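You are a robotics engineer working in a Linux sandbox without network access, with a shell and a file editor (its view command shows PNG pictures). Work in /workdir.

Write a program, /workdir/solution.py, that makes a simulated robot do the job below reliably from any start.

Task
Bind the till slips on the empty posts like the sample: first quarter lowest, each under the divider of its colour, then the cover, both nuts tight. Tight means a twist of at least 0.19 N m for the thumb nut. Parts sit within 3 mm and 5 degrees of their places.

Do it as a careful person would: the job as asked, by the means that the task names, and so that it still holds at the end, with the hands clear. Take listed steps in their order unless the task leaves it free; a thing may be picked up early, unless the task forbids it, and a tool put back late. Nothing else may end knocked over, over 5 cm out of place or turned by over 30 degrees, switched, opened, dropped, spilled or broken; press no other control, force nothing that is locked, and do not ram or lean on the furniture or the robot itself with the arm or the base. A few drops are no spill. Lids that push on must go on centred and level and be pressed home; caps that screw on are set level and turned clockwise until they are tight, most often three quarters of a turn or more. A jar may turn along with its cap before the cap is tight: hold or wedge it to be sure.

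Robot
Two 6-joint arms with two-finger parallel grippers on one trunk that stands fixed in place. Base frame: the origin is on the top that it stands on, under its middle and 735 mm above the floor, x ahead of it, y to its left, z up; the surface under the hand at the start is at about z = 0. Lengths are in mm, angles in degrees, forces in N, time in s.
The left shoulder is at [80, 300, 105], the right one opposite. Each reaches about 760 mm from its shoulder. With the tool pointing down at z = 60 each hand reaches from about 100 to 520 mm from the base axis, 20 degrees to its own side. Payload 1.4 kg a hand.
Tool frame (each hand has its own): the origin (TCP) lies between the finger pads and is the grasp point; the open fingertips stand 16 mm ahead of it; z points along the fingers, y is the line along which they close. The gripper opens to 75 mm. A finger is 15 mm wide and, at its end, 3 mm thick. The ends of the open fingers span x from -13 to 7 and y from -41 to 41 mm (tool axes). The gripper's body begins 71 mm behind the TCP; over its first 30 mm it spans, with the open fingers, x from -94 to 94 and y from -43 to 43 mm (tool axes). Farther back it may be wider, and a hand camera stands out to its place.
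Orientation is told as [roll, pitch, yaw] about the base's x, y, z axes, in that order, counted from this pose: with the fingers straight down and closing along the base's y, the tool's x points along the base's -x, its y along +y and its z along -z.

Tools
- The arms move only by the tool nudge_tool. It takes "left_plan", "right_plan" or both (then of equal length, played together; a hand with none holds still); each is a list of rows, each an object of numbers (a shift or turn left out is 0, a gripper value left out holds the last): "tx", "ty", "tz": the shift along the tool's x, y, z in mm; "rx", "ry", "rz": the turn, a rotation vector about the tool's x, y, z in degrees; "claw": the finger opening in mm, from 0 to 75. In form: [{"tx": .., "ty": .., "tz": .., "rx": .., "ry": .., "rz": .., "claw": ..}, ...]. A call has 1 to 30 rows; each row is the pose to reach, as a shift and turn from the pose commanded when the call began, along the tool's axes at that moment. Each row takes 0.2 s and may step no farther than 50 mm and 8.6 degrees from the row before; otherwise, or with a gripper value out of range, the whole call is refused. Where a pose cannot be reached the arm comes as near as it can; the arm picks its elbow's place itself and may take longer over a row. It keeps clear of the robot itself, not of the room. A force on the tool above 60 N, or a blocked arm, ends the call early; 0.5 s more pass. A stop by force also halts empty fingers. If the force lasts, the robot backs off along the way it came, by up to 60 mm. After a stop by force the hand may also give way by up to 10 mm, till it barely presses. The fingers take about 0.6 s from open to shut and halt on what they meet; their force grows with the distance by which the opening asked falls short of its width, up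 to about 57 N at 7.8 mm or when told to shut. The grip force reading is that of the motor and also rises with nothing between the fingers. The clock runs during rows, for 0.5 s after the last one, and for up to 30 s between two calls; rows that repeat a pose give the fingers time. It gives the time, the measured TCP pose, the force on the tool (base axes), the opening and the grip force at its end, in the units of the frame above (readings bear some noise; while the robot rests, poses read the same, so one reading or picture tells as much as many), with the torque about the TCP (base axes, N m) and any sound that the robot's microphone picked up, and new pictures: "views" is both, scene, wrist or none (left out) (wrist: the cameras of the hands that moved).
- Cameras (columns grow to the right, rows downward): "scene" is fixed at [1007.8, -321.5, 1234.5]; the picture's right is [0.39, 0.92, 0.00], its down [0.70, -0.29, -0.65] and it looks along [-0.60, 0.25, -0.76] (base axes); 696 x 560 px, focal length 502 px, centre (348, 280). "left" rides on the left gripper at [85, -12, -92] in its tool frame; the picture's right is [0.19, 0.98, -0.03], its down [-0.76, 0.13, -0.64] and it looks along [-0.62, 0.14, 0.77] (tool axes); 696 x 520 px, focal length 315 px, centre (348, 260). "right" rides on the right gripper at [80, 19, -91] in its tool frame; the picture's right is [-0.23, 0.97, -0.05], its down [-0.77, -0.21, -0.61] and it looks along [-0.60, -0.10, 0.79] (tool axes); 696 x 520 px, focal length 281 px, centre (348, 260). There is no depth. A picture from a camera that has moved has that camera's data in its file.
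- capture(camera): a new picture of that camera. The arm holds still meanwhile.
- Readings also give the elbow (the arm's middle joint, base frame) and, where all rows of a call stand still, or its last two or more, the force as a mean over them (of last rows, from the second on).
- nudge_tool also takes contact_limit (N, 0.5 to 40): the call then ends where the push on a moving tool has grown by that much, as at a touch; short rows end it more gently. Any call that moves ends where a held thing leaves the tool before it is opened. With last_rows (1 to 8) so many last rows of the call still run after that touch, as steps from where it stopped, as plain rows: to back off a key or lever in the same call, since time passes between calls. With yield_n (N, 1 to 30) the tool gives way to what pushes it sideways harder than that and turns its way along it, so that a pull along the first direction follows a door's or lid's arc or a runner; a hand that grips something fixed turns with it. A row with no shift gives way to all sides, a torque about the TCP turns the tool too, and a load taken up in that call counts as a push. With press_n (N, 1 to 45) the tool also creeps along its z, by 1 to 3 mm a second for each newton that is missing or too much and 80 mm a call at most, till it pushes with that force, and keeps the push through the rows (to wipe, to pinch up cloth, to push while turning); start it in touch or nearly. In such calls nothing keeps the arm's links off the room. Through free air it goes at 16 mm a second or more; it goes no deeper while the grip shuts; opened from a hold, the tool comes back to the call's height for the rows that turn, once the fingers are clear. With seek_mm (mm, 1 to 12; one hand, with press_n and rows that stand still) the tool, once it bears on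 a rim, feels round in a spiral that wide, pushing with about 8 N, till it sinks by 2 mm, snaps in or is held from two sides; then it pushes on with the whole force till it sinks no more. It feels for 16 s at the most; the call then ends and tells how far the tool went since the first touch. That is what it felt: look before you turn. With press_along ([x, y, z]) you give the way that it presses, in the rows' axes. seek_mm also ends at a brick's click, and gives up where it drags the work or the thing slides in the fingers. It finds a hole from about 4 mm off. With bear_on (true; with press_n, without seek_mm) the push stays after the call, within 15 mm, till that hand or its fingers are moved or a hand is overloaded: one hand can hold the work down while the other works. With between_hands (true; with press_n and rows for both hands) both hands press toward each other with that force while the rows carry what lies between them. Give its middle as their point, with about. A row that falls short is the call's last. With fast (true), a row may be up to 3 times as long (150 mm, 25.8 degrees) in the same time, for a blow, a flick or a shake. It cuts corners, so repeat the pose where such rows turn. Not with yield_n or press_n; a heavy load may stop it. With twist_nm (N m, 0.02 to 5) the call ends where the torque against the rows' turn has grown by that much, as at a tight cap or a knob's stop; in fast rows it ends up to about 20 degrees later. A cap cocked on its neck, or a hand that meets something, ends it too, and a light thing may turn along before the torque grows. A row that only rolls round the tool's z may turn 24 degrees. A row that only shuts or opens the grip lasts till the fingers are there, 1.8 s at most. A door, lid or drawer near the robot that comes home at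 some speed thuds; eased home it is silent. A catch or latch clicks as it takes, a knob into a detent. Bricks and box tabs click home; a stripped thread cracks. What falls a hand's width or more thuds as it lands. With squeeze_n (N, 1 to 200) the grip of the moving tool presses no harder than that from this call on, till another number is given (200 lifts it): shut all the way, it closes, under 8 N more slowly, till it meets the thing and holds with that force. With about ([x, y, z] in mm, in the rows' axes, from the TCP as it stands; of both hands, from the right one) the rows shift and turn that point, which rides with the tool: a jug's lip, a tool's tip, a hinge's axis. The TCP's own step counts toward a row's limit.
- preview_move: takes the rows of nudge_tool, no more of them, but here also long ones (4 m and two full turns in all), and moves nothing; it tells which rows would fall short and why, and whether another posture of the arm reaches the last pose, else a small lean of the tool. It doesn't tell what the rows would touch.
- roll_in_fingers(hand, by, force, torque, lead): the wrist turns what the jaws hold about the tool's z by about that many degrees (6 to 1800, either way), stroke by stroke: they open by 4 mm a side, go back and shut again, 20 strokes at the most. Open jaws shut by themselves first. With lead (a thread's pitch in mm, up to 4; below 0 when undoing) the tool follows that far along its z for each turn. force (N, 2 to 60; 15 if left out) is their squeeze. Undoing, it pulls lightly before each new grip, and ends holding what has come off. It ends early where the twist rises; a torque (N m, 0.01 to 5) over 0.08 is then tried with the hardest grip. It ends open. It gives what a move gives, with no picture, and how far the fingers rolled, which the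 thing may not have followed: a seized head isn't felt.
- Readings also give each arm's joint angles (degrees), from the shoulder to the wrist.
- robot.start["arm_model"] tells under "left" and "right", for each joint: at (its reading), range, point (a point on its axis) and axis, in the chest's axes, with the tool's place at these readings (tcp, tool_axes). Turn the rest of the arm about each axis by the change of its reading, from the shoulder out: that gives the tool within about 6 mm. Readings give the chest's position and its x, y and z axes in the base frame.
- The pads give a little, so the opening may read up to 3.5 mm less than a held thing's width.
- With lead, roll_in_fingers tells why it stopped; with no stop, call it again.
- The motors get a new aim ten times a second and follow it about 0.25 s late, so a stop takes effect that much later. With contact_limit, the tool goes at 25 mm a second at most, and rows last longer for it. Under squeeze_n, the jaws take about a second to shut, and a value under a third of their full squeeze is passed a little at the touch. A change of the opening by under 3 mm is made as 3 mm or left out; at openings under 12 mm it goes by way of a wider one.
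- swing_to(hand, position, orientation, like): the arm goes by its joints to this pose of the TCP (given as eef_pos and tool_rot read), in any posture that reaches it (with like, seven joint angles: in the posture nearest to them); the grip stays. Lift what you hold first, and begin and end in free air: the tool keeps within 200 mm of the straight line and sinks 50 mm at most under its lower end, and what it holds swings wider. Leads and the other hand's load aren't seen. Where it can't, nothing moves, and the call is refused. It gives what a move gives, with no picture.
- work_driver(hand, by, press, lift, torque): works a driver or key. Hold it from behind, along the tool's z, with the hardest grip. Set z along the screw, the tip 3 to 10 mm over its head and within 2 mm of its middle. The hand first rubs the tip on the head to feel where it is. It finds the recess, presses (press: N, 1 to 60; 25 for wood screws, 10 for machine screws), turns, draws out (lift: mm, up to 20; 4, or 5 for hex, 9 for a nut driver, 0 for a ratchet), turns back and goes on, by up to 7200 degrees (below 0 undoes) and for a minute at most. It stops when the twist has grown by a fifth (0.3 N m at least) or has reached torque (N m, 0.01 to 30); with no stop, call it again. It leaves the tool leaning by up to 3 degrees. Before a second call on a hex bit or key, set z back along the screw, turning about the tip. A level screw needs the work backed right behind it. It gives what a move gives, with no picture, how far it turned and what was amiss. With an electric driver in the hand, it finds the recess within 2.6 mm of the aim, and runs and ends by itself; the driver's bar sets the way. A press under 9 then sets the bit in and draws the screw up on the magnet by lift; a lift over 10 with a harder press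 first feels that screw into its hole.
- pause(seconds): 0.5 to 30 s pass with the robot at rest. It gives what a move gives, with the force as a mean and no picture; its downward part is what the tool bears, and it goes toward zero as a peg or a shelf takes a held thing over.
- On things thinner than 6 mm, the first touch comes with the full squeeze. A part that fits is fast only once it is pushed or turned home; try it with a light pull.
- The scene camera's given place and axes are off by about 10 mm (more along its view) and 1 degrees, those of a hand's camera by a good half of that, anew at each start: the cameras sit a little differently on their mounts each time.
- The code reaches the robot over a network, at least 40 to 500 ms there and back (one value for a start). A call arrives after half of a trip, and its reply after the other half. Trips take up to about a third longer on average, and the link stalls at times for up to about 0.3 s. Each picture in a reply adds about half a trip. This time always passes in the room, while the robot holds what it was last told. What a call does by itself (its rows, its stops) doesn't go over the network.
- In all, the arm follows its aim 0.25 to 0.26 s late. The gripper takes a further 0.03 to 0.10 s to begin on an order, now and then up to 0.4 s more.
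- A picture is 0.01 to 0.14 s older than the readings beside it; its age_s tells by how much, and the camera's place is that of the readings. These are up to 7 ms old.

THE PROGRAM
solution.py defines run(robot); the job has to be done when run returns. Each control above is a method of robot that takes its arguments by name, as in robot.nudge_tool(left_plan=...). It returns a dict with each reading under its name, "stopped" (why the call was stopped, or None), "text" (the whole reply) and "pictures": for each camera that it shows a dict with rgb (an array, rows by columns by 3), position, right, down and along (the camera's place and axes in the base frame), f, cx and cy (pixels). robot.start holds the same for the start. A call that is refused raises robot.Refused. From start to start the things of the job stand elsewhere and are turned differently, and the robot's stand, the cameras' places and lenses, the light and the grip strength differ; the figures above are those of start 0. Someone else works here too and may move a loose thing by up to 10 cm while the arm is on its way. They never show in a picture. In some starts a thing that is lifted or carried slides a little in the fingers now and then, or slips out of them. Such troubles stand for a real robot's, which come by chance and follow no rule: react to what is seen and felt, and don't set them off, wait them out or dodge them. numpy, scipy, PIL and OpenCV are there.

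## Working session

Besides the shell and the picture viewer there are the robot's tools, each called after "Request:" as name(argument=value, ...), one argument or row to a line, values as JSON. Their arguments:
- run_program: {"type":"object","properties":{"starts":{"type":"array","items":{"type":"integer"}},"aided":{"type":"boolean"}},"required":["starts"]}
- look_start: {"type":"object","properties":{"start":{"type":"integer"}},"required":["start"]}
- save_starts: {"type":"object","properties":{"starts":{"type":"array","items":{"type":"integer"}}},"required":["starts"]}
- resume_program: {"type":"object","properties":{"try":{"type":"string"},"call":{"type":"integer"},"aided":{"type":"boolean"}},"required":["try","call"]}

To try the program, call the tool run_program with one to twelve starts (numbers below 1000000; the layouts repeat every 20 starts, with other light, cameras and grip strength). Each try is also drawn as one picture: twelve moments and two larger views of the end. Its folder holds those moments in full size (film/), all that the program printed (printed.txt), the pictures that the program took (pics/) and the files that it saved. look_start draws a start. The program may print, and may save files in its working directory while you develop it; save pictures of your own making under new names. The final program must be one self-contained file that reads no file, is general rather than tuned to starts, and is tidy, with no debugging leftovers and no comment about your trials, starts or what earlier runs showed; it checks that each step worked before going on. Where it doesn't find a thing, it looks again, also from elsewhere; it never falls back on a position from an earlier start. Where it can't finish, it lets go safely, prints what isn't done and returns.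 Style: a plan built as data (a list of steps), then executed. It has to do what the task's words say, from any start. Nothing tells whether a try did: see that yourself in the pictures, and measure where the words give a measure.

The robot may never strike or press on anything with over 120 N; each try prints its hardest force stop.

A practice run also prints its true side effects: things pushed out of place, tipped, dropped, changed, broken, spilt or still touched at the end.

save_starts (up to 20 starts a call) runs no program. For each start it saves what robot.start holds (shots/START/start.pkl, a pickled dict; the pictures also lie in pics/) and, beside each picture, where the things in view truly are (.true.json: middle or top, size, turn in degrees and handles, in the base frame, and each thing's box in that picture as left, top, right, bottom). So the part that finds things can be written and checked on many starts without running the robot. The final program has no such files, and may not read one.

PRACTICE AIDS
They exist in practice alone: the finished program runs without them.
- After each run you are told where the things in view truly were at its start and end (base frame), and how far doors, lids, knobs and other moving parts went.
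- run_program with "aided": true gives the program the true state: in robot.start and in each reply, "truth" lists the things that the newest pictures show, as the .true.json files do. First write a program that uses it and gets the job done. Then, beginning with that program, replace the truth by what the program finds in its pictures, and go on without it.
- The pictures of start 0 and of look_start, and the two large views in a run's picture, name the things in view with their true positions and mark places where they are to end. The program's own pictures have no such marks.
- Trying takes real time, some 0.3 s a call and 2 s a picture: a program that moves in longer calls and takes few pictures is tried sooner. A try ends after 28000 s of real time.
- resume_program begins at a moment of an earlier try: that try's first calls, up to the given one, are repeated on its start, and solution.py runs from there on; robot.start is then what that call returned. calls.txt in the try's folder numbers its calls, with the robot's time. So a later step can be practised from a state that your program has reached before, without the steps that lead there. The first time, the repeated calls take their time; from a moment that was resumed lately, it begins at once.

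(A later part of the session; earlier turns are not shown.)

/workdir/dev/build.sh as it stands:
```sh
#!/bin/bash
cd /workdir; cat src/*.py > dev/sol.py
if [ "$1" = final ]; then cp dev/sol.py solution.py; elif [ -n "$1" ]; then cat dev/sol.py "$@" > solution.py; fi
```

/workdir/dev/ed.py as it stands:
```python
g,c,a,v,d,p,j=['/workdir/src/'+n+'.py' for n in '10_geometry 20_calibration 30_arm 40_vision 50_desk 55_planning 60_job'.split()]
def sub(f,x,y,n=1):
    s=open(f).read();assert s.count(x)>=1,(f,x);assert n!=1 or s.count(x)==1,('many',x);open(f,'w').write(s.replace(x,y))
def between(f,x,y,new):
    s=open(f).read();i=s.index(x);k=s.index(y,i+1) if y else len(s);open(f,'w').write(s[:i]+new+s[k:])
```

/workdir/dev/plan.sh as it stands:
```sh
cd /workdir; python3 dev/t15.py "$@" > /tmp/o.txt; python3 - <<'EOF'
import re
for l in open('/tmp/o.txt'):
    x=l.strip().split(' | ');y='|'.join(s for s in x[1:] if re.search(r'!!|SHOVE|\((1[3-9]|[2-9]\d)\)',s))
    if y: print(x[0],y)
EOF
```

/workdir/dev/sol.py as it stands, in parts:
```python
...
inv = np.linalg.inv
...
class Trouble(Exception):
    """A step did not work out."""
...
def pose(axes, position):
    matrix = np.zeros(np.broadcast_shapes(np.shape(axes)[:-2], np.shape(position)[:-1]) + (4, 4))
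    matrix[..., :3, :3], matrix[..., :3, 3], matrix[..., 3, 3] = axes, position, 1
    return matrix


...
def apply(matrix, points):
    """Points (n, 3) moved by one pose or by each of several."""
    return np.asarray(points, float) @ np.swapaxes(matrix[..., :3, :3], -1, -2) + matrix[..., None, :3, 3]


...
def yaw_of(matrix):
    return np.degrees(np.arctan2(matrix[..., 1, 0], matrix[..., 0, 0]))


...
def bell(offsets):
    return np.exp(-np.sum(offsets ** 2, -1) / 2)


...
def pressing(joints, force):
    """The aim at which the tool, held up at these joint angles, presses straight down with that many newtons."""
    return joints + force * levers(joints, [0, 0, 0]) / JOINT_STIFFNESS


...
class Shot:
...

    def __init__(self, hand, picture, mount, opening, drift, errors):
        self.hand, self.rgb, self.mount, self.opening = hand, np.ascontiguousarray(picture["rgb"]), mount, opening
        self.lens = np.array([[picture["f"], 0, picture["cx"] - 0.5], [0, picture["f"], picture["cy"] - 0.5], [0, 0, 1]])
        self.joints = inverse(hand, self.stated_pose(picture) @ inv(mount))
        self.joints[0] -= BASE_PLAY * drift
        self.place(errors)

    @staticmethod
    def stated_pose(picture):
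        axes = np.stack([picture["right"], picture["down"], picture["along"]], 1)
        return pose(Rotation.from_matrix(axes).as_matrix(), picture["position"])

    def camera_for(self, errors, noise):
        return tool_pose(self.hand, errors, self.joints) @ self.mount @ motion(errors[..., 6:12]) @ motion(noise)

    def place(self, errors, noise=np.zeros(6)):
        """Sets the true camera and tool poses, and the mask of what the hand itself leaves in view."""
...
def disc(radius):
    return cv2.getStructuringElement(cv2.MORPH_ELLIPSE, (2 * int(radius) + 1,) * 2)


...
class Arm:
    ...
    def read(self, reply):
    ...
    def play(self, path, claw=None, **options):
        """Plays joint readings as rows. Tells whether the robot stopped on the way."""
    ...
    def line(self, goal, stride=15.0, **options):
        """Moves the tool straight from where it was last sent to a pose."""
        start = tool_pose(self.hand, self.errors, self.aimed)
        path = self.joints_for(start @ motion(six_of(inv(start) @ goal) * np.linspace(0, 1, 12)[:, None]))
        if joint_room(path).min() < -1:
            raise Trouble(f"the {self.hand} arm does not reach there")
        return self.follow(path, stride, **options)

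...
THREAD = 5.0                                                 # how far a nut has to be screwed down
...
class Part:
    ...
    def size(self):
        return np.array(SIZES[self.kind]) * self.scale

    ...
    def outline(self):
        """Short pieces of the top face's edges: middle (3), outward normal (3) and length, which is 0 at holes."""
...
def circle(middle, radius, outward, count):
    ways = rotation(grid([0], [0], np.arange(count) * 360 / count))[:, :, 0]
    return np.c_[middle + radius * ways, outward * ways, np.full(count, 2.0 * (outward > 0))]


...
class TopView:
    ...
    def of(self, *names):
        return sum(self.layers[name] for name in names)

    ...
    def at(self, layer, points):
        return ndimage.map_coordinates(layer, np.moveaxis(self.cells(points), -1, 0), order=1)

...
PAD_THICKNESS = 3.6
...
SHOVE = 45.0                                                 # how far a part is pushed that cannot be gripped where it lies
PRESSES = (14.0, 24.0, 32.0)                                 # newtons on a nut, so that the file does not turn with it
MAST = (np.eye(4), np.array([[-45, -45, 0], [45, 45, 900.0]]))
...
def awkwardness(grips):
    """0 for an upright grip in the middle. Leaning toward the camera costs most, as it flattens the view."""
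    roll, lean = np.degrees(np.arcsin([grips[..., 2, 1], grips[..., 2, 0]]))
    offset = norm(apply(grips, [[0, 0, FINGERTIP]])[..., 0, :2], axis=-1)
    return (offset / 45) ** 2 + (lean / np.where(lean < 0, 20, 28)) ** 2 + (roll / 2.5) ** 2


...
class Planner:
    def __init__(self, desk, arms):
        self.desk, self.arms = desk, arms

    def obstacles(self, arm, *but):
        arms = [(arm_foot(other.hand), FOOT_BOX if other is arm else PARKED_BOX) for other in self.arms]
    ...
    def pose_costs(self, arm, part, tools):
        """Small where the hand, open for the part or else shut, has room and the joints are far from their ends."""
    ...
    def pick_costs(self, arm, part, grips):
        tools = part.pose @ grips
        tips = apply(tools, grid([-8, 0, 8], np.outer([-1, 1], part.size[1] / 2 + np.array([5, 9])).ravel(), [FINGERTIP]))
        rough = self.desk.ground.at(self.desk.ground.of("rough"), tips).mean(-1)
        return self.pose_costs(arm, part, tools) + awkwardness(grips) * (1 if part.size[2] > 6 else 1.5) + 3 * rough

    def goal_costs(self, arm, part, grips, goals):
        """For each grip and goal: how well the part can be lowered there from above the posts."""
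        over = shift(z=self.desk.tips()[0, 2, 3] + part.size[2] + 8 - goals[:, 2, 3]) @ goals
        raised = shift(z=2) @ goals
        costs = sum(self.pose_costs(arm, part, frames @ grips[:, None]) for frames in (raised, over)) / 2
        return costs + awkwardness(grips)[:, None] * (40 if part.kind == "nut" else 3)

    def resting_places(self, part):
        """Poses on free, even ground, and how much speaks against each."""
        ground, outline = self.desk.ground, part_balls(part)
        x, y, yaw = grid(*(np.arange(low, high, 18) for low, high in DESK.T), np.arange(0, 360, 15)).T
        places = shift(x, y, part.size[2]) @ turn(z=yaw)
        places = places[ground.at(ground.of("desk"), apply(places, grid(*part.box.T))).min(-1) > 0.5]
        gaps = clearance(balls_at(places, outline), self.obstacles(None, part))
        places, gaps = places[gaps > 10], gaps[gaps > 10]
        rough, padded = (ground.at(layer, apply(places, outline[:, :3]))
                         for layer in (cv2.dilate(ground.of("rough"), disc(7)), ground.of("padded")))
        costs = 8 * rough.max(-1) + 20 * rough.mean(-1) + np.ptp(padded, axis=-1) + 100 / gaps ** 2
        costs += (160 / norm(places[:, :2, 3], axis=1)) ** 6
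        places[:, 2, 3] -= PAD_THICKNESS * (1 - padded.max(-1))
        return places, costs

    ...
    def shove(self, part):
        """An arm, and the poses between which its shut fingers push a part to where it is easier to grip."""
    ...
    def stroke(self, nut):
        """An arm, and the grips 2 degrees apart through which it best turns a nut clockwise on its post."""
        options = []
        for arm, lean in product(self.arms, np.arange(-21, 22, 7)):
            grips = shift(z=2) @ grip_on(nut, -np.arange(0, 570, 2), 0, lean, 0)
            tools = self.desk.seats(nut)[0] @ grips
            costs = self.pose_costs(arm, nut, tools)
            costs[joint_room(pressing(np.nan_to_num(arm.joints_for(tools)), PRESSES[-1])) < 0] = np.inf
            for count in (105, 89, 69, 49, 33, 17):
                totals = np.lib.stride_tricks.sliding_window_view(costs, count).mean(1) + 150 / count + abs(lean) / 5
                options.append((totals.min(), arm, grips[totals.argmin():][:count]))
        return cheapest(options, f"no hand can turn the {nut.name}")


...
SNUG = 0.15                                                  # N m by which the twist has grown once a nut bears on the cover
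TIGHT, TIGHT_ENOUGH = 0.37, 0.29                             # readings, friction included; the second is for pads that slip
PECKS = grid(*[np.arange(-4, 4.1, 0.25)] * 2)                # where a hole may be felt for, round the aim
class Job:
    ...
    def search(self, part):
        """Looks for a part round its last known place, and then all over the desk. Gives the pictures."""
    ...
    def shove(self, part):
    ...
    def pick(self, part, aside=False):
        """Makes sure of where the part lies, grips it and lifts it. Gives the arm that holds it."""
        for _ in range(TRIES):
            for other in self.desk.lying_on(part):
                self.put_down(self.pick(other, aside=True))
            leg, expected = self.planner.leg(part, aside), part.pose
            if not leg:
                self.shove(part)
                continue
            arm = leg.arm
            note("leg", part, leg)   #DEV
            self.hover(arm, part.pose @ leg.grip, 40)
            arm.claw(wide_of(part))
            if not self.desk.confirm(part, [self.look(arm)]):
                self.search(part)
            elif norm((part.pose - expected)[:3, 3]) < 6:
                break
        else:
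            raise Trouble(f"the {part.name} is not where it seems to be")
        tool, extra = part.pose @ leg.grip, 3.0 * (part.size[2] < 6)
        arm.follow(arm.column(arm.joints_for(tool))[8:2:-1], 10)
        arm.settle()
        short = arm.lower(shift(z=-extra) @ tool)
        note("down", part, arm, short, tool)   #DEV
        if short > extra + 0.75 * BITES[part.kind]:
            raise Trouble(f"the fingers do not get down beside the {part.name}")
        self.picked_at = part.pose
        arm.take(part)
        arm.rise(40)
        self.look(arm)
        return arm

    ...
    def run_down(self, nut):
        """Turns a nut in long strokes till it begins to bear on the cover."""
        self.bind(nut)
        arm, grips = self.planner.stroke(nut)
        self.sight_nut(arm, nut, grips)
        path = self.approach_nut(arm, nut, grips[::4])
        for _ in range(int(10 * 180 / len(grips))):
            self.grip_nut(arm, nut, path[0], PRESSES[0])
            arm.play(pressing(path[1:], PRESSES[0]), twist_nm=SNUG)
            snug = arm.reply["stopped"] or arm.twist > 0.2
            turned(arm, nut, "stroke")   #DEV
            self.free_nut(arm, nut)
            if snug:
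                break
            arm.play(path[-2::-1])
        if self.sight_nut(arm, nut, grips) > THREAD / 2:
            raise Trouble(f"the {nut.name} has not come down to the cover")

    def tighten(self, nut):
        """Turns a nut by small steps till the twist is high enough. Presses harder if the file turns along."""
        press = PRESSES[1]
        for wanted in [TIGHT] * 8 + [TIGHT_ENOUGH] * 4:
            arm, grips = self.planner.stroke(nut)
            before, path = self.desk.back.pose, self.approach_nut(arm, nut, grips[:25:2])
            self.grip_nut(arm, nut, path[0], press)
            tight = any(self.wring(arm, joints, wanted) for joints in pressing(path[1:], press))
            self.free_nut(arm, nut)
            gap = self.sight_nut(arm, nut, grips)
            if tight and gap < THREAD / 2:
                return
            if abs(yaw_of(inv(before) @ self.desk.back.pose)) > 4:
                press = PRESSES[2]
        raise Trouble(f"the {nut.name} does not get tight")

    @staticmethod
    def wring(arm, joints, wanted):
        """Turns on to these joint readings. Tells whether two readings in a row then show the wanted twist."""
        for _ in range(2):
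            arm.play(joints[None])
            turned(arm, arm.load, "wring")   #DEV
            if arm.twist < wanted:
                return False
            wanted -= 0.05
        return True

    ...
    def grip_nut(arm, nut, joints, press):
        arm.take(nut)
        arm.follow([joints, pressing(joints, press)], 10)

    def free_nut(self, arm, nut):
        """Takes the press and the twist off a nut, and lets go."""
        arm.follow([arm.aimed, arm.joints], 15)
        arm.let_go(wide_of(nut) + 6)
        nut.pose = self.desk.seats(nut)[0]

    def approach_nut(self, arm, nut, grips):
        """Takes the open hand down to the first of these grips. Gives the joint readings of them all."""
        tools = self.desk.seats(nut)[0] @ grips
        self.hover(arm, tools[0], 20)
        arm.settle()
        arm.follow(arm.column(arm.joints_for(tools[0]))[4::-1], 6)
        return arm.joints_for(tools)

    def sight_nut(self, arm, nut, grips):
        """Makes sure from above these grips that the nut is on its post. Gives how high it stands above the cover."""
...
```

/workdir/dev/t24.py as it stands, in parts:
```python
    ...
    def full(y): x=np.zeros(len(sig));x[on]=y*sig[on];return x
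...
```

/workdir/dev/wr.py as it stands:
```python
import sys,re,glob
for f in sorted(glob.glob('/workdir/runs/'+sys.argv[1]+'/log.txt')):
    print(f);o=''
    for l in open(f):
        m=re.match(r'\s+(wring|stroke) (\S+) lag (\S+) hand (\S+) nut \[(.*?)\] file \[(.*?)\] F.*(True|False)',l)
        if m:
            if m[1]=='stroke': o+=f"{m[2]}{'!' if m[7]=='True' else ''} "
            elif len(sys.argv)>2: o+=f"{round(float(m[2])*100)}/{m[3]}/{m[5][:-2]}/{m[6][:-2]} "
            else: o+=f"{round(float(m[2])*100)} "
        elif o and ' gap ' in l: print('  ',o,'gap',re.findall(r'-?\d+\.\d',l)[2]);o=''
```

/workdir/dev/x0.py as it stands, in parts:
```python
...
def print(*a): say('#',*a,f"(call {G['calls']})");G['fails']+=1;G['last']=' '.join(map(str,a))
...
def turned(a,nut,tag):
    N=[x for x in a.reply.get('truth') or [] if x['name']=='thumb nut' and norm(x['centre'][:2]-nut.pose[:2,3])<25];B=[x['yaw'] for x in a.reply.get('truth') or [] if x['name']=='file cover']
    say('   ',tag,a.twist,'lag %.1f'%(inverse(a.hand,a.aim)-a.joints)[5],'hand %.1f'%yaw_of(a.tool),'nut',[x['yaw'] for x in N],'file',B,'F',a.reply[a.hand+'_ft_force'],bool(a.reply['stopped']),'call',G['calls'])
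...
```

```bash
cd /workdir; python3 dev/wr.py "027*" v | cut -c1-700; grep -v wring runs/027_start109/log.txt | grep -E "^\s+!|^#" | cut -c1-250 | head
```

```text
/workdir/runs/027_start109/log.txt
   55/-2.1/57/147 24/-1.8/56/147 59/-2.5/53/147 34/-2.2/53/147 52/-2.6/49/147 36/-2.4/49/147 40/-3.4/46/146 36/-3.1/46/146 51/-3.1/42/146 35/-2.8/42/146 60/-3.1/38/146 38/-2.8/38/146 59/-3.5/35/146 43/-3.1/35/146 65/-4.1/32/145 46/-3.8/31/145 60/-4.1/28/144 50/-3.7/28/144 62/-4.7/25/144 51/-4.3/24/144 66/-4.2/21/143 45/-3.9/20/143 76/-4.9/18/143 58/-4.4/17/142  gap 0.1
   47/-2.7/16/142 40/-2.6/16/142 68/-4.3/14/141 58/-3.8/13/141 60/-3.8/10/138 42/-3.5/9/138 54/-3.7/6/135 41/-3.3/5/135 78/-5.0/3/134 56/-4.5/3/133 86/-5.3/0/133 66/-4.8/-1/133 83/-5.8/-3/131 61/-5.1/-4/131 78/-5.6/-7/129 65/-5.0/-8/129 81/-5.9/-11/128 68/-5.3/-12/128 109/-6.6/-14/127 75/-5.8/-15/127 92/-6.5/-18/125 72/-5.7/-19/124 91/-5.6/-23/122 64/-4.9/-24/122  gap -0.5
   53/-3.3/-24/122 44/-2.9/-24/122 55/-3.6/-25/121 44/-3.3/-25/121 53/-3.8/-26/121 51/-3.4/-26/121 82/-5.0/-27/121 62/-4.5/-27/121 88/-4.5/-30/118 54/-4.0/-31/118 85/-5.5/-33/117 63/-4.9/-33/117 79/-5.5/-36/115 63/-4.9/-37/114 82/-5.6/-40/112 70/-5.0/-40/112 85/-5.6/-43/110 67/-4.9/-44/109 85/-6.0/-47/107 67/-5.2/-48/107 84/-6.0/-51/105 73/-5.3/-51/104 73/-5.2/-55/101 63/-4.6/-56/101  gap -0.8
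   34/-2.9/-116/100 31/-2.7/-116/100 39/-3.1/-120/100 35/-2.7/-120/100 45/-3.1/-124/100 38/-2.8/-124/100 51/-3.2/-128/100 39/-2.8/-128/100 61/-3.3/-131/100 46/-2.8/-132/99 62/-3.6/-135/99 43/-3.2/-135/99 60/-4.0/-138/99 51/-3.5/-139/99 69/-3.9/-142/99 54/-3.4/-143/99 76/-4.3/-146/98 51/-3.8/-146/98 74/-4.6/-149/98 60/-4.0/-150/98 63/-4.4/-153/97 58/-4.0/-154/97 86/-4.9/-156/97 61/-4.3/-157/97  gap -0.1
   56/-3.4/-158/96 43/-3.0/-158/96 87/-4.2/-159/96 54/-3.6/-160/96 65/-3.7/-160/96 45/-3.3/-161/96 68/-4.3/-161/95 49/-3.8/-162/95 75/-4.9/-163/95 70/-4.3/-164/95 102/-5.0/-167/94 66/-4.3/-167/94 79/-4.8/-170/92 67/-4.3/-171/92 83/-5.1/-174/90 65/-4.6/-174/90 87/-5.0/-178/89 66/-4.5/-178/89 92/-5.4/179/87 74/-4.7/178/87 86/-4.7/175/85 66/-4.1/174/85 86/-5.4/172/84 69/-4.7/171/84  gap -0.7
   61/-3.5/170/83 45/-3.2/170/83 81/-4.3/168/82 51/-3.7/168/82 78/-3.9/167/82 53/-3.4/166/81 63/-3.8/166/81 46/-3.5/165/81 70/-4.4/165/81 56/-3.9/164/81 77/-4.6/162/79 57/-4.1/161/79 84/-5.1/159/77 66/-4.4/158/77 96/-5.2/155/75 66/-4.5/155/75 102/-5.0/152/72 72/-4.3/151/72 91/-4.9/148/70 65/-4.3/147/70 77/-4.8/144/67 63/-4.3/144/67 87/-5.0/141/65 69/-4.4/140/64  gap -0.3
## take the hands clear call 596
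# done (call 853)
```

```bash
cd /workdir && for r in 025_start10{1,2,3,4,5,6,7}; do echo $r $(grep -m1 "   cover" runs/$r/log.txt | awk '{print $NF}'); grep -A40 "## tighten the first" runs/$r/log.txt | grep -v -E "settle|confirm|##" | head -9 | cut -c1-170; done 2>/dev/null | head -80; for r in 026_start109 026_start111; do grep -m1 "   cover" runs/$r/log.txt; done
```

```text
025_start101 0.96
    stroke 24.0 0.3 41 False [0.03, 0.17, 0.18] [-0.7, 0.3, 23.4] [-0.8  1.4 10.2] 19.9 call 460
 72 gap first nut [ 1.0 -0.0 -0.4  0.0  0.0  0.0] sh 0.88 1.00 n 28 dt 0.35 
    stroke 24.0 0.3 41 False [-0.03, 0.0, 0.22] [-2.0, 0.7, 23.0] [0.5 0.8 7.9] 19.9 call 470
 74 gap first nut [ 1.6  0.2 -1.3  0.0  0.0  0.0] sh 0.94 1.00 n 28 dt 0.36 
    stroke 24.0 0.3 36 True [-0.22, 0.06, 0.02] [-0.8, 0.5, -1.3] [-0.0 -0.6  9.8] 19.9 call 480
 76 gap first nut [ 1.4  0.2 -0.9  0.0  0.0  0.0] sh 1.00 1.00 n 28 dt 0.34 
    stroke 24.0 0.3 10 True [-0.23, 0.02, -0.02] [0.7, 0.0, 0.4] [ 0.9 -1.1  9.5] 19.9 call 491
 78 gap first nut [ 1.4  0.3 -0.9  0.0  0.0  0.0] sh 0.94 1.00 n 28 dt 0.38 
    leg second nut left off 0 lean 0 roll 0 last True cost 0.4 at [494.3 261.5  12.2] call 494
025_start102 1.03
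025_start103 0.937
025_start104 1.058
    stroke 24.0 0.3 42 False [-0.09, 0.29, 0.24] [3.5, 1.0, 24.7] [-0.4  0.9  8.1] 22.3 call 449
 76 gap first nut [ 1.1  0.1 -0.3  0.0  0.0  0.0] sh 0.88 1.00 n 28 dt 0.37 
    stroke 24.0 0.3 42 False [0.14, 0.03, 0.22] [-1.9, 0.2, 21.9] [-1.5  0.1  9.3] 22.6 call 459
 78 gap first nut [ 0.8 -0.4  0.1  0.0  0.0  0.0] sh 1.00 1.00 n 28 dt 0.37 
    stroke 24.0 0.3 26 True [-0.05, -0.21, 0.09] [1.0, -0.8, 0.2] [-0.5 -1.9 12.9] 22.6 call 469
 80 gap first nut [ 1.2 -0.1 -0.8  0.0  0.0  0.0] sh 1.00 1.00 n 28 dt 0.42 
    stroke 24.0 0.3 1 True [-0.02, -0.27, 0.11] [-0.8, 0.5, -0.2] [-0.8 -0.4 11.9] 22.7 call 480
 82 gap first nut [ 0.9 -0.9 -0.5  0.0  0.0  0.0] sh 0.94 1.00 n 28 dt 0.39 
    leg second nut left off 0 lean 0 roll 0 last True cost 1.1 at [540.6 167.9  13.6] call 483
025_start105 1.033
025_start106 1.064
025_start107 0.971
    cover [458.6 -34.4  12.1] 2.0 0.2 1.049
    cover [ 468.9 -317.1   10.4] -8.0 0.3 0.946
```

```bash
cd /workdir/dev && cat > e1.py <<'E'
from ed import *
sub(p,'''PRESSES = (14.0, 24.0, 32.0)                                 # newtons on a nut, so that the file does not turn with it''',
      '''LIGHT_PRESS, HARD_PRESS = 14.0, 32.0                         # newtons on a nut, so that the file does not turn with it''')
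sub(p,'PRESSES[-1]','HARD_PRESS')
sub(p,'''        self.desk, self.arms = desk, arms
''','''        self.desk, self.arms = desk, arms
        self.snags = []                                      # tool poses to which the fingers did not get down
''')
between(p,'        rough = self.desk.ground.at(self.desk.ground.of("rough"), tips)','    def goal_costs','''        sunk = part.pose[2, 3] < part.size[2] - PAD_THICKNESS / 2
        rough = self.desk.ground.at(self.desk.ground.of("padded" if sunk else "rough"), tips).mean(-1)
        snagged = sum(bell((tools - snag)[:, :2, 3] / 15) for snag in self.snags)
        return self.pose_costs(arm, part, tools) + awkwardness(grips) * (1 if part.size[2] > 6 else 1.5) + 3 * rough + snagged

''')
between(p,'        rough, padded = (ground.at(layer','        costs += (160','''        layers = cv2.dilate(ground.of("rough"), disc(7)), cv2.dilate(ground.of("padded"), disc(13)), ground.of("padded")
        rough, near_pad, padded = (ground.at(layer, apply(places, outline[:, :3])) for layer in layers)
        costs = 8 * rough.max(-1) + 20 * rough.mean(-1) + 12 * (near_pad.max(-1) - padded.mean(-1)) + 100 / gaps ** 2
''')
sub(j,'''            if not leg:
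                self.shove(part)
''','''            if not leg or len(self.planner.snags) > 3:
                self.planner.snags.clear()
                self.shove(part)
''')
sub(j,'''BITES[part.kind]:
            raise Trouble(f"the fingers do not get down beside the {part.name}")
''','''BITES[part.kind]:
            self.planner.snags.append(tool)
            raise Trouble(f"the fingers do not get down beside the {part.name}")
        self.planner.snags.clear()
''')
sub(j,'PRESSES[0]','LIGHT_PRESS',0)
sub(j,'''TIGHT, TIGHT_ENOUGH = 0.37, 0.29                             # readings, friction included; the second is for pads that slip''',
      '''TIGHT, TIGHT_ENOUGH = 0.5, 0.4                               # readings, friction included; the second is for when something slips''')
between(j,'    def tighten(','    @staticmethod\n    def grip_nut','''    def tighten(self, nut):
        """Turns a nut in short strokes till the twist is high enough."""
        for stroke in range(14):
            arm, grips = self.planner.stroke(nut)
            before, path = self.desk.back.pose, self.approach_nut(arm, nut, grips[:31])
            self.grip_nut(arm, nut, path[0], HARD_PRESS)
            twist = self.wring(arm, pressing(path[1:], HARD_PRESS))
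            self.free_nut(arm, nut)
            gap = self.sight_nut(arm, nut, grips)
            slipping = stroke > 9 or abs(yaw_of(inv(before) @ self.desk.back.pose)) > 10
            if gap < THREAD / 2 and twist >= (TIGHT_ENOUGH if slipping else TIGHT):
                return
        raise Trouble(f"the {nut.name} does not get tight")

    @staticmethod
    def wring(arm, path):
        """Turns through these joint readings, by smaller steps as the twist rises. Gives the twist that lasts at the end."""
        twists, place = [0.0, 0.0], 0
        while place < len(path) and min(twists[-2:]) < TIGHT and sum(twist > TIGHT_ENOUGH for twist in twists) < 12:
            arm.play([path[place]] * 3)
            turned(arm, arm.load, "wring")   #DEV
            twists.append(arm.twist)
            place += (arm.twist < TIGHT) + (arm.twist < TIGHT - SNUG)
        return min(twists[-2:])

''')
E
python3 e1.py && cat > x8.py <<'E'

_rd=Job.run_down
def _w(self,nut):
    if nut is self.desk.nuts[0] and not G.get('base'):
        G['base']=1
        arm, grips = self.planner.stroke(nut)
        self.sight_nut(arm, nut, grips)
        path = self.approach_nut(arm, nut, grips[::4])
        for _ in range(2):
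            self.grip_nut(arm, nut, path[0], LIGHT_PRESS)
            arm.play(pressing(path[1:], LIGHT_PRESS)); self.free_nut(arm, nut); arm.play(path[-2::-1])
        for press in (3,32):
            path = self.approach_nut(arm, nut, grips[:21:2])
            self.grip_nut(arm, nut, path[0], press)
            for joints in pressing(path[1:], press):
                arm.play([joints]*3); turned(arm, nut, "wring")
            self.free_nut(arm, nut)
            self.sight_nut(arm, nut, grips)
    _rd(self,nut)
Job.run_down=_w
E
cd .. && dev/build.sh && bash dev/plan.sh 2>&1 | cut -c1-200 | tail -24; dev/build.sh dev/x0.py dev/x8.py
```

```text
103 pB SHOVE left [578. 538.  20.] [525. 518.  20.] lean 28 [-25.  59.  43.  50.  89.  -3.] L-15/7
114 fN L0/28(38) L0/7 Sl69/14
```

Request:
run_program(
  starts=[108,110,112,113],
  aided=true,
)

```text
start 108: the program ran to its end; ended at 2474 s after 1126 calls; force stops 0; side effects: none; picture: runs/028_start108/film.png
truly, at the start (base frame, mm): file back middle [401.0, 175.0, 26.0], turned -179.0 degrees; yellow slip bundle middle [521.0, 400.0, -2.0], turned -8.0 degrees; yellow divider middle [291.0, -37.0, 2.0], turned -36.0 degrees; green slip bundle middle [576.0, 564.0, -2.0], turned 82.0 degrees; green divider middle [485.0, -103.0, 7.0], turned -43.0 degrees; blue slip bundle middle [498.0, 48.0, -2.0], turned -5.0 degrees; blue divider middle [306.0, 55.0, 3.0], turned 134.0 degrees; pink slip bundle middle [574.0, 250.0, -2.0], turned 97.0 degrees; pink divider middle [234.0, -129.0, 2.0], turned -80.0 degrees; file cover middle [483.0, -70.0, 4.0], turned 20.0 degrees; thumb nut middle [580.0, -45.0, -4.0], turned 73.0 degrees; thumb nut middle [415.0, 334.0, 0.0], turned -40.0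 degrees; black desk pad middle [420.0, 183.0, -8.0], turned 85.0 degrees; finished slip file middle [390.0, 447.0, 28.0], turned 82.0 degrees; sample sign middle [319.0, 458.0, 44.0], turned 85.0 degrees; wooden rest middle [480.0, -107.0, -2.0], turned -88.0 degrees
truly, at the end (base frame, mm): file back middle [419.0, 176.0, 26.0], turned 171.0 degrees; yellow slip bundle middle [419.0, 177.0, 4.0], turned 171.0 degrees; yellow divider middle [412.0, 177.0, 9.0], turned 171.0 degrees; green slip bundle middle [420.0, 176.0, 15.0], turned 170.0 degrees; green divider middle [413.0, 177.0, 20.0], turned 171.0 degrees; blue slip bundle middle [420.0, 176.0, 26.0], turned 170.0 degrees; blue divider middle [413.0, 177.0, 32.0], turned 170.0 degrees; pink slip bundle middle [420.0, 176.0, 37.0], turned 170.0 degrees; pink divider middle [414.0, 177.0, 43.0], turned 171.0 degrees; file cover middle [420.0, 177.0, 46.0], turned 171.0 degrees; thumb nut middle [378.0, 165.0, 53.0], turned -22.0 degrees; thumb nut middle [454.0, 153.0, 53.0], turned 39.0 degrees; sample sign middle [321.0, 459.0, 44.0], turned 85.0 degrees; finished slip file middle [392.0, 448.0, 28.0], turned 82.0 degrees; black desk pad middle [422.0, 184.0, -8.0], turned 85.0 degrees
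done: the slips are bound and both nuts are tight | t=2473 troubles 3 bad [] nuts [[39, 17, 7], [-38, 17, 7]]

start 110: the program ran to its end; ended at 1865 s after 1054 calls; force stops 0; side effects: none; picture: runs/028_start110/film.png
truly, at the start (base frame, mm): file back middle [362.0, 147.0, 35.0], turned -13.0 degrees; yellow slip bundle middle [490.0, 257.0, 4.0], turned 10.0 degrees; yellow divider middle [288.0, 8.0, 1.0], turned 29.0 degrees; green slip bundle middle [498.0, -53.0, 4.0], turned 9.0 degrees; green divider middle [412.0, -285.0, 7.0], turned -119.0 degrees; blue slip bundle middle [489.0, 470.0, 4.0], turned 154.0 degrees; blue divider middle [360.0, -126.0, 11.0], turned 157.0 degrees; pink slip bundle middle [491.0, 350.0, 4.0], turned 7.0 degrees; pink divider middle [286.0, -211.0, 10.0], turned -145.0 degrees; file cover middle [522.0, -146.0, 10.0], turned 7.0 degrees; thumb nut middle [614.0, 18.0, 2.0], turned 140.0 degrees; thumb nut middle [574.0, 137.0, 6.0], turned 146.0 degrees; finished slip file middle [353.0, 350.0, 37.0], turned 91.0 degrees; sample sign middle [278.0, 350.0, 50.0], turned 94.0 degrees; wooden rest middle [357.0, -161.0, 4.0], turned 94.0 degrees; wooden rest middle [529.0, -192.0, 4.0], turned 94.0 degrees
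truly, at the end (base frame, mm): file back middle [373.0, 145.0, 35.0], turned -22.0 degrees; yellow slip bundle middle [373.0, 144.0, 11.0], turned -22.0 degrees; yellow divider middle [380.0, 142.0, 17.0], turned -22.0 degrees; green slip bundle middle [373.0, 144.0, 23.0], turned -22.0 degrees; green divider middle [380.0, 141.0, 30.0], turned -22.0 degrees; blue slip bundle middle [373.0, 144.0, 36.0], turned -22.0 degrees; blue divider middle [380.0, 142.0, 42.0], turned -22.0 degrees; pink slip bundle middle [373.0, 144.0, 49.0], turned -22.0 degrees; pink divider middle [379.0, 141.0, 55.0], turned -22.0 degrees; file cover middle [373.0, 144.0, 58.0], turned -22.0 degrees; thumb nut middle [420.0, 146.0, 67.0], turned 12.0 degrees; thumb nut middle [341.0, 179.0, 67.0], turned -26.0 degrees; sample sign middle [281.0, 350.0, 50.0], turned 94.0 degrees; finished slip file middle [355.0, 350.0, 37.0], turned 91.0 degrees; wooden rest middle [357.0, -161.0, 4.0], turned 94.0 degrees
done: the slips are bound and both nuts are tight | t=1865 troubles 1 bad [] nuts [[43, 19, 9], [-42, 20, 9]]

start 112: the program ran to its end; ended at 1312 s after 714 calls; force stops 0; side effects: none; picture: runs/028_start112/film.png
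truly, at the start (base frame, mm): file back middle [371.0, 239.0, 35.0], turned 92.0 degrees; yellow slip bundle middle [464.0, 618.0, 6.0], turned -51.0 degrees; yellow divider middle [487.0, 3.0, 12.0], turned -5.0 degrees; green slip bundle middle [491.0, 101.0, 6.0], turned -180.0 degrees; green divider middle [507.0, 164.0, 9.0], turned -140.0 degrees; blue slip bundle middle [502.0, 348.0, 6.0], turned -156.0 degrees; blue divider middle [323.0, 93.0, 12.0], turned -23.0 degrees; pink slip bundle middle [498.0, 485.0, 6.0], turned -175.0 degrees; pink divider middle [261.0, 12.0, 13.0], turned 134.0 degrees; file cover middle [327.0, -87.0, 10.0], turned -133.0 degrees; thumb nut middle [383.0, 366.0, 8.0], turned 102.0 degrees; thumb nut middle [432.0, 193.0, 8.0], turned -58.0 degrees; black desk pad middle [411.0, 253.0, -1.0], turned 88.0 degrees; finished slip file middle [367.0, 508.0, 37.0], turned 85.0 degrees; sample sign middle [294.0, 515.0, 56.0], turned 88.0 degrees; wooden rest middle [485.0, -35.0, 6.0], turned 88.0 degrees
truly, at the end (base frame, mm): file back middle [373.0, 237.0, 35.0], turned 86.0 degrees; yellow slip bundle middle [372.0, 236.0, 12.0], turned 86.0 degrees; yellow divider middle [375.0, 244.0, 18.0], turned 86.0 degrees; green slip bundle middle [374.0, 237.0, 24.0], turned 86.0 degrees; green divider middle [374.0, 244.0, 30.0], turned 86.0 degrees; blue slip bundle middle [373.0, 237.0, 36.0], turned 86.0 degrees; blue divider middle [373.0, 243.0, 42.0], turned 86.0 degrees; pink slip bundle middle [373.0, 237.0, 48.0], turned 86.0 degrees; pink divider middle [373.0, 243.0, 54.0], turned 87.0 degrees; file cover middle [373.0, 236.0, 57.0], turned 86.0 degrees; thumb nut middle [358.0, 279.0, 65.0], turned -139.0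 degrees; thumb nut middle [352.0, 198.0, 65.0], turned 19.0 degrees; sample sign middle [294.0, 515.0, 56.0], turned 88.0 degrees; finished slip file middle [367.0, 508.0, 37.0], turned 85.0 degrees; black desk pad middle [412.0, 253.0, -1.0], turned 88.0 degrees
done: the slips are bound and both nuts are tight | t=1312 troubles 0 bad [] nuts [[41, 18, 8], [-40, 18, 8]]

start 113: the program ran to its end; ended at 2280 s after 1180 calls; force stops 0; side effects: none; picture: runs/028_start113/film.png
truly, at the start (base frame, mm): file back middle [307.0, -94.0, 34.0], turned 97.0 degrees; yellow slip bundle middle [459.0, -177.0, 7.0], turned -48.0 degrees; yellow divider middle [208.0, -321.0, 14.0], turned 179.0 degrees; green slip bundle middle [441.0, 312.0, 7.0], turned 133.0 degrees; green divider middle [395.0, -483.0, 3.0], turned -161.0 degrees; blue slip bundle middle [494.0, 207.0, 7.0], turned -1.0 degrees; blue divider middle [230.0, -170.0, 10.0], turned 86.0 degrees; pink slip bundle middle [468.0, 31.0, 7.0], turned -91.0 degrees; pink divider middle [268.0, -401.0, 14.0], turned 0.0 degrees; file cover middle [441.0, -333.0, 13.0], turned 15.0 degrees; thumb nut middle [557.0, -59.0, 6.0], turned -162.0 degrees; thumb nut middle [506.0, -67.0, 9.0], turned -177.0 degrees; wooden rest middle [438.0, -374.0, 8.0], turned 86.0 degrees; finished slip file middle [338.0, 184.0, 36.0], turned 83.0 degrees; wooden rest middle [259.0, -314.0, 8.0], turned 96.0 degrees; sample sign middle [262.0, 194.0, 58.0], turned 86.0 degrees
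truly, at the end (base frame, mm): file back middle [294.0, -67.0, 34.0], turned 34.0 degrees; yellow slip bundle middle [294.0, -67.0, 13.0], turned 35.0 degrees; yellow divider middle [300.0, -64.0, 19.0], turned 35.0 degrees; green slip bundle middle [294.0, -67.0, 24.0], turned 35.0 degrees; green divider middle [299.0, -63.0, 30.0], turned 35.0 degrees; blue slip bundle middle [294.0, -67.0, 35.0], turned 35.0 degrees; blue divider middle [299.0, -63.0, 41.0], turned 34.0 degrees; pink slip bundle middle [294.0, -68.0, 46.0], turned 34.0 degrees; pink divider middle [299.0, -64.0, 52.0], turned 35.0 degrees; file cover middle [294.0, -68.0, 55.0], turned 35.0 degrees; thumb nut middle [315.0, -32.0, 62.0], turned 35.0 degrees; thumb nut middle [254.0, -74.0, 62.0], turned 140.0 degrees; wooden rest middle [260.0, -312.0, 8.0], turned 96.0 degrees; sample sign middle [264.0, 197.0, 58.0], turned 85.0 degrees; finished slip file middle [341.0, 186.0, 36.0], turned 82.0 degrees; wooden rest middle [438.0, -372.0, 8.0], turned 85.0 degrees
done: the slips are bound and both nuts are tight | t=2280 troubles 1 bad [] nuts [[37, 17, 7], [-37, 17, 7]]
```

```bash
cd /workdir; python3 dev/wr.py "028*" | cut -c1-200; grep -h -E "^# " runs/028*/log.txt | cut -c1-150
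```

```text
/workdir/runs/028_start108/log.txt
   6 5 3 7 3 1 4 2 6 5  gap 2.5
   8 3 7 8 4 7 6 7 7 6  gap 2.2
   0.06 0.05 0.06 0.08 0.05 0.04 0.12 -0.02!  gap -0.5
   7 15 18 12 14 13 16 15 18 14 16 16 19 19 21  gap -0.0
   15 22 20 22 20 21 23 19 22 19 15 24 20 23 22  gap -0.8
   15 24 24 23 28 28 22 25 25 24 22 14 9 16 21  gap -0.6
   19 26 28 26 28 26 26 27 30 26 26 23 31 20 23  gap -0.4
   10 16 20 26 27 29 28 28 33 31 27 33 28 28 21  gap -0.7
   12 7 17 26 29 32 30 32 33 48 51 49 48 47 47 38 28 18 36 37  gap -0.7
   14 34 43 41 40 37 38 29 22 15 13 32 54 48 67 64  gap 0.3
   0.04 0.08 0.06 0.03 0.07 0.06 0.04 0.06 0.04 0.09 -0.12!  gap -0.8
   12 19 16 17 12 15 22 17 13 15 18 15 19 15 19  gap -1.0
   21 22 21 22 21 18 23 25 21 23 27 25 27 22 23  gap -1.0
   22 20 22 16 9 17 27 29 23 27 26 33 30 27 25  gap -0.9
   23 28 24 22 18 12 16 22 28 30 23 32 32 29 31  gap -1.0
   18 25 17 13 15 29 28 31 29 27 24 23 25 29 29  gap -1.4
   14 11 15 24 29 32 33 33 25 21 18 11 20 24 35 23  gap -0.9
   23 34 41 37 36 29 19 11 20 34 43 45 48 40 46 48 46 47 72 63  gap -0.7
/workdir/runs/028_start110/log.txt
   8 8 6 7 5 -1 2 3 4 8  gap 3.1
   8 4 7 4 8 8 6 7 9 7  gap 2.8
   0.01 0.07 -0.02 0.05 0.04 0.08 -0.09!  gap -1.1
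   16 20 23 26 31 29 34 35 35 38 41 44 42 45 46 49 46 48 50 43 49 46  gap -0.3
   17 30 29 32 38 40 49 54 41 51 45 45 44 49 42 42 34 32 25 27 39 53 45  gap 0.2
   28 41 40 36 32 29 26 36 36 39 43 44 57 41 65 43 45 49 42 38 36 31 24 35 50 39 56  gap -0.1
   26 38 49 50 42 68 43 54 44 50 49 51 43 46  gap 0.2
   21 35 29 47 49 56 47 52 44 48 50 42 44 44 38 32 30 22 29 42  gap -0.5
   23 28 32 35 41 46 55 44 49 49 47 48 44 39 37 35 33 26 24 33 46 51 46  gap 0.0
   21 43 36 40 34 30 33 41 47 46 51 48 50 46 62 45 46 47  gap 0.4
   22 54 44 45 44 38 39 33 23 30 35 43 39 46 48 49 49 44 40 39 36 29 30 32  gap -0.3
   27 44 51 46 53 52  gap -0.5
   0.04 0.09 0.06 -0.02 0.04 0.06 0.06 0.08 -0.14!  gap -0.4
   19 24 25 29 22 40 35 38 41 37 44 46 47 46 51 38 44 43 43 39 34 30 25  gap 1.0
   11 33 47 51 42 49 52 45 52 42 44 46 39 40 32 32 23 33 35 34 51 44  gap 0.5
   23 21 30 39 43 48 52 47 51 45 50 44 65 45 47 49  gap -1.0
   24 37 33 25 22 36 44 45 49 50 44 51 46 49 49 42 42 39 32 25 21 30 36 51  gap -0.2
   29 45 45 40 43 39 35 27 27 27 33 48 53 48 49 49 46 44 40 34 32 34 23  gap -0.1
   21 45 52 43 54 50  gap -0.4
/workdir/runs/028_start112/log.txt
   6 6 4 1 8 2 3 6 7 4  gap 1.3
   6 5 2 8 5 4 6 3 5 8  gap 1.5
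   0.08 0.03 0.01 0.04 -0.04!  gap -0.8
   14 21 18 15 12 16 22 26 22 31 28 34 36 36 38 35 31  gap -0.2
   19 16 7 16 27 32 34 35 41 44 50 43 49 52 43 49 54 45 54 43  gap -1.0
   20 36 40 33 30 23 17 8 14 32 53 44 52 43 60 46 58 48 59 45 57 48  gap -0.5
   14 12 11 24 25 34 33 25 22 38 39 40 39 31 41 47 54 43 58 52  gap -0.4
   0.07 0.04 0.06 0.01 0.0 0.05 0.05 -0.11!  gap -0.8
   18 25 24 31 28 35 33 37 41 34 33 27 23 12 16 34 52 43  gap -1.1
   22 33 31 19 9 12 21 41 45 49 48 49 56 41 51 43 52 42 55  gap -0.0
   4 12 22 30 37 33 28 23 32 31 31 34 55 43 61 50  gap -0.4
/workdir/runs/028_start113/log.txt
   3 0 6 7 5 4 2 7 4 3  gap 3.8
   9 5 4 7 8 9 6 12 9 10  gap 4.0
   0.06 0.12 0.09 0.09 0.06 0.08 0.03 0.04 0.08 -0.09!  gap 0.4
   4 1 7 21 30 36 34 37 37 36 37 40 43 40 37 39 46 39 44 44 43 48 45 49  gap 0.6
   9 7 8 20 22 35 36 43 44 39 44 39 43 41 35 31 30 31 20 22  gap 0.5
   22 21 23 28 31 21 20 26 35 38 42 44 47 40 35 32 32 31 24  gap -0.6
   7 27 22 27 14 15 24 21 22 28 38 38 37 55 31 36 44 41 37 36  gap 0.3
   2 0 10 24 40 41 59 38 41 39 42 40 41 39 35 39 33 20 15 28 42 40 39  gap -0.0
   12 13 7 15 16 33 34 38 37 42 43 39 34 34 20 15 22 41  gap -0.0
   19 26 19 10 15 25 13 29 37 39 44 41 43 41 39 31 25 25 29  gap -0.9
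   5 22 25 21 16 26 39 23 25 28 38 43 41 44 40 32 31 20  gap -0.5
   3 20 24 22 28 32 28 15 16 30 44 44 44 43 41 37 34 24  gap -0.4
   2 5 12 27 41 41 40 33 37 36 32 22 24 33 37 40 41 43 38 40 44  gap -0.1
   9 10 15 12 14 38 36 37 40 36 34 27 28 22 21 31 45 48 45  gap -0.4
   0.02 0.05 0.07 0.08 0.08 0.08 0.08 0.06 0.06 0.07 0.06 -0.03!  gap 0.4
   12 5 7 28 24 36 53 30 39 38 37 39 40 42 42 69 39 40 47 44 46 48 45 46 49 54  gap 0.2
   21 25 25 35 40 38 33 32 28 32 43 40 49 47 50 45 49 63 42 50 42 49 51  gap 0.2
   3 6 15 33 41 41 44 43 54 37 50 35 45 47 47 50 43 54  gap -0.2
   20 20 18 25 35 36 32 24 29 38 42 49 45 50 45 50 42 48 52 43 46 55  gap 0.1
   10 3 20 37 38 39 46 48 48 47 49 47 45 52 44 50 43 48  gap -0.0
   18 21 25 38 41 41 34 27 23 28 43 41 45 47 49 45 49 49 52 41  gap 0.6
   -2 7 30 34 43 45 49 45 53 46 64 41 51 44 43 52  gap -0.2
   17 15 16 32 35 31 28 32 37 44 47 45 49 45 49 50 42 53 47 44 56  gap 0.1
# bind the yellow bundle: the yellow bundle is not between the fingers (call 62)
# bind the green bundle: the green bundle is not between the fingers (call 187)
# bind the blue bundle: the blue bundle is not between the fingers (call 283)
# done: the slips are bound and both nuts are tight (call 1125)
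# bind the pink divider: row 1 steps farther than a row can; nothing moved (call 287)
# done: the slips are bound and both nuts are tight (call 1052)
# done: the slips are bound and both nuts are tight (call 713)
# bind the yellow divider: the yellow divider is not seen in the hand (call 83)
# done: the slips are bound and both nuts are tight (call 1179)
```

```bash
cd /workdir && cat > dev/t27.py <<'E'
import sys,re,glob,numpy as np
import cv2
rows=[]
for f in sorted(glob.glob('/workdir/runs/02[68]*/log.txt')):
    txt=open(f).read();sc=re.search(r'   cover .* (\S+)\n',txt)[1]
    for k,sec in enumerate(re.split(r'## run the \w+ nut down',txt)[1:]):
        D=[]
        for m in re.finditer(r'(wring|stroke) (\S+) lag (\S+) hand (\S+) nut \[(\S+?)\] file \[(\S+?)\] F.*(True|False)',sec):
            D.append((m[1]=='stroke',float(m[2]),abs(float(m[3])),float(m[5])-float(m[6]),float(m[6])))
        D=np.array(D);d=-np.diff(D[:,3]);d=np.where(D[1:,0],(d+10)%360-10,(d+180)%360-180)
        st=np.median(d[D[1:,0]>0]);ang=np.r_[0,np.cumsum(d)]+st*(1 if D[0,0] else 2)
        last=np.where(D[:,0])[0][-1]
        print(f[-20:-8],k,'scale',sc,'stroke',st,'snug',ang[last],'end',ang[-1],'turns %.2f'%(ang[-1]/360),'file',D[last,4],D[-1,4])
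        rows.append((f[-11:-8]+str(k),ang[last+1:]-ang[last],D[last+1:,1],D[last+1:,2]))
im=np.full((4*200,3*420,3),255,np.uint8)
for i,(n,a,t,l) in enumerate(rows):
    x0,y0=i%3*420+10,i//3*200+190
    for v in (0,.2,.4,.6): cv2.line(im,(x0,int(y0-v*250)),(x0+400,int(y0-v*250)),(200,200,200))
    for x,y in zip(a,t): cv2.circle(im,(int(x0+x),int(y0-y*250)),2,(0,0,255),-1)
    cv2.putText(im,n,(x0+300,y0-160),0,.6,(0,0,0))
cv2.imwrite('/workdir/v/a.png',im)
E
python3 dev/t27.py
```

```text
026_start109 0 scale 1.049 stroke 207.0 snug 1814.0 end 1852.0 turns 5.14 file 147.0 147.0
026_start109 1 scale 1.049 stroke 207.0 snug 1845.0 end 1876.0 turns 5.21 file 148.0 147.0
026_start111 0 scale 0.946 stroke 207.0 snug 2052.0 end 2259.0 turns 6.28 file -40.0 -41.0
026_start111 1 scale 0.946 stroke 207.5 snug 2170.5 end 2331.5 turns 6.48 file -42.0 -46.0
028_start108 0 scale 0.95 stroke 207.0 snug 2014.0 end 2244.0 turns 6.23 file -178.0 175.0
028_start108 1 scale 0.95 stroke 209.5 snug 2107.5 end 2307.5 turns 6.41 file 177.0 171.0
028_start110 0 scale 1.072 stroke 207.0 snug 1745.0 end 1821.0 turns 5.06 file -12.0 -18.0
028_start110 1 scale 1.072 stroke 209.0 snug 1768.0 end 1830.0 turns 5.08 file -18.0 -22.0
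028_start112 0 scale 1.01 stroke 207.0 snug 1508.0 end 1565.0 turns 4.35 file 94.0 90.0
028_start112 1 scale 1.01 stroke 208.0 snug 1549.0 end 1591.0 turns 4.42 file 90.0 86.0
028_start113 0 scale 0.932 stroke 208.0 snug 2387.0 end 2472.0 turns 6.87 file 99.0 88.0
028_start113 1 scale 0.932 stroke 209.0 snug 2412.0 end 2496.0 turns 6.93 file 90.0 35.0
```

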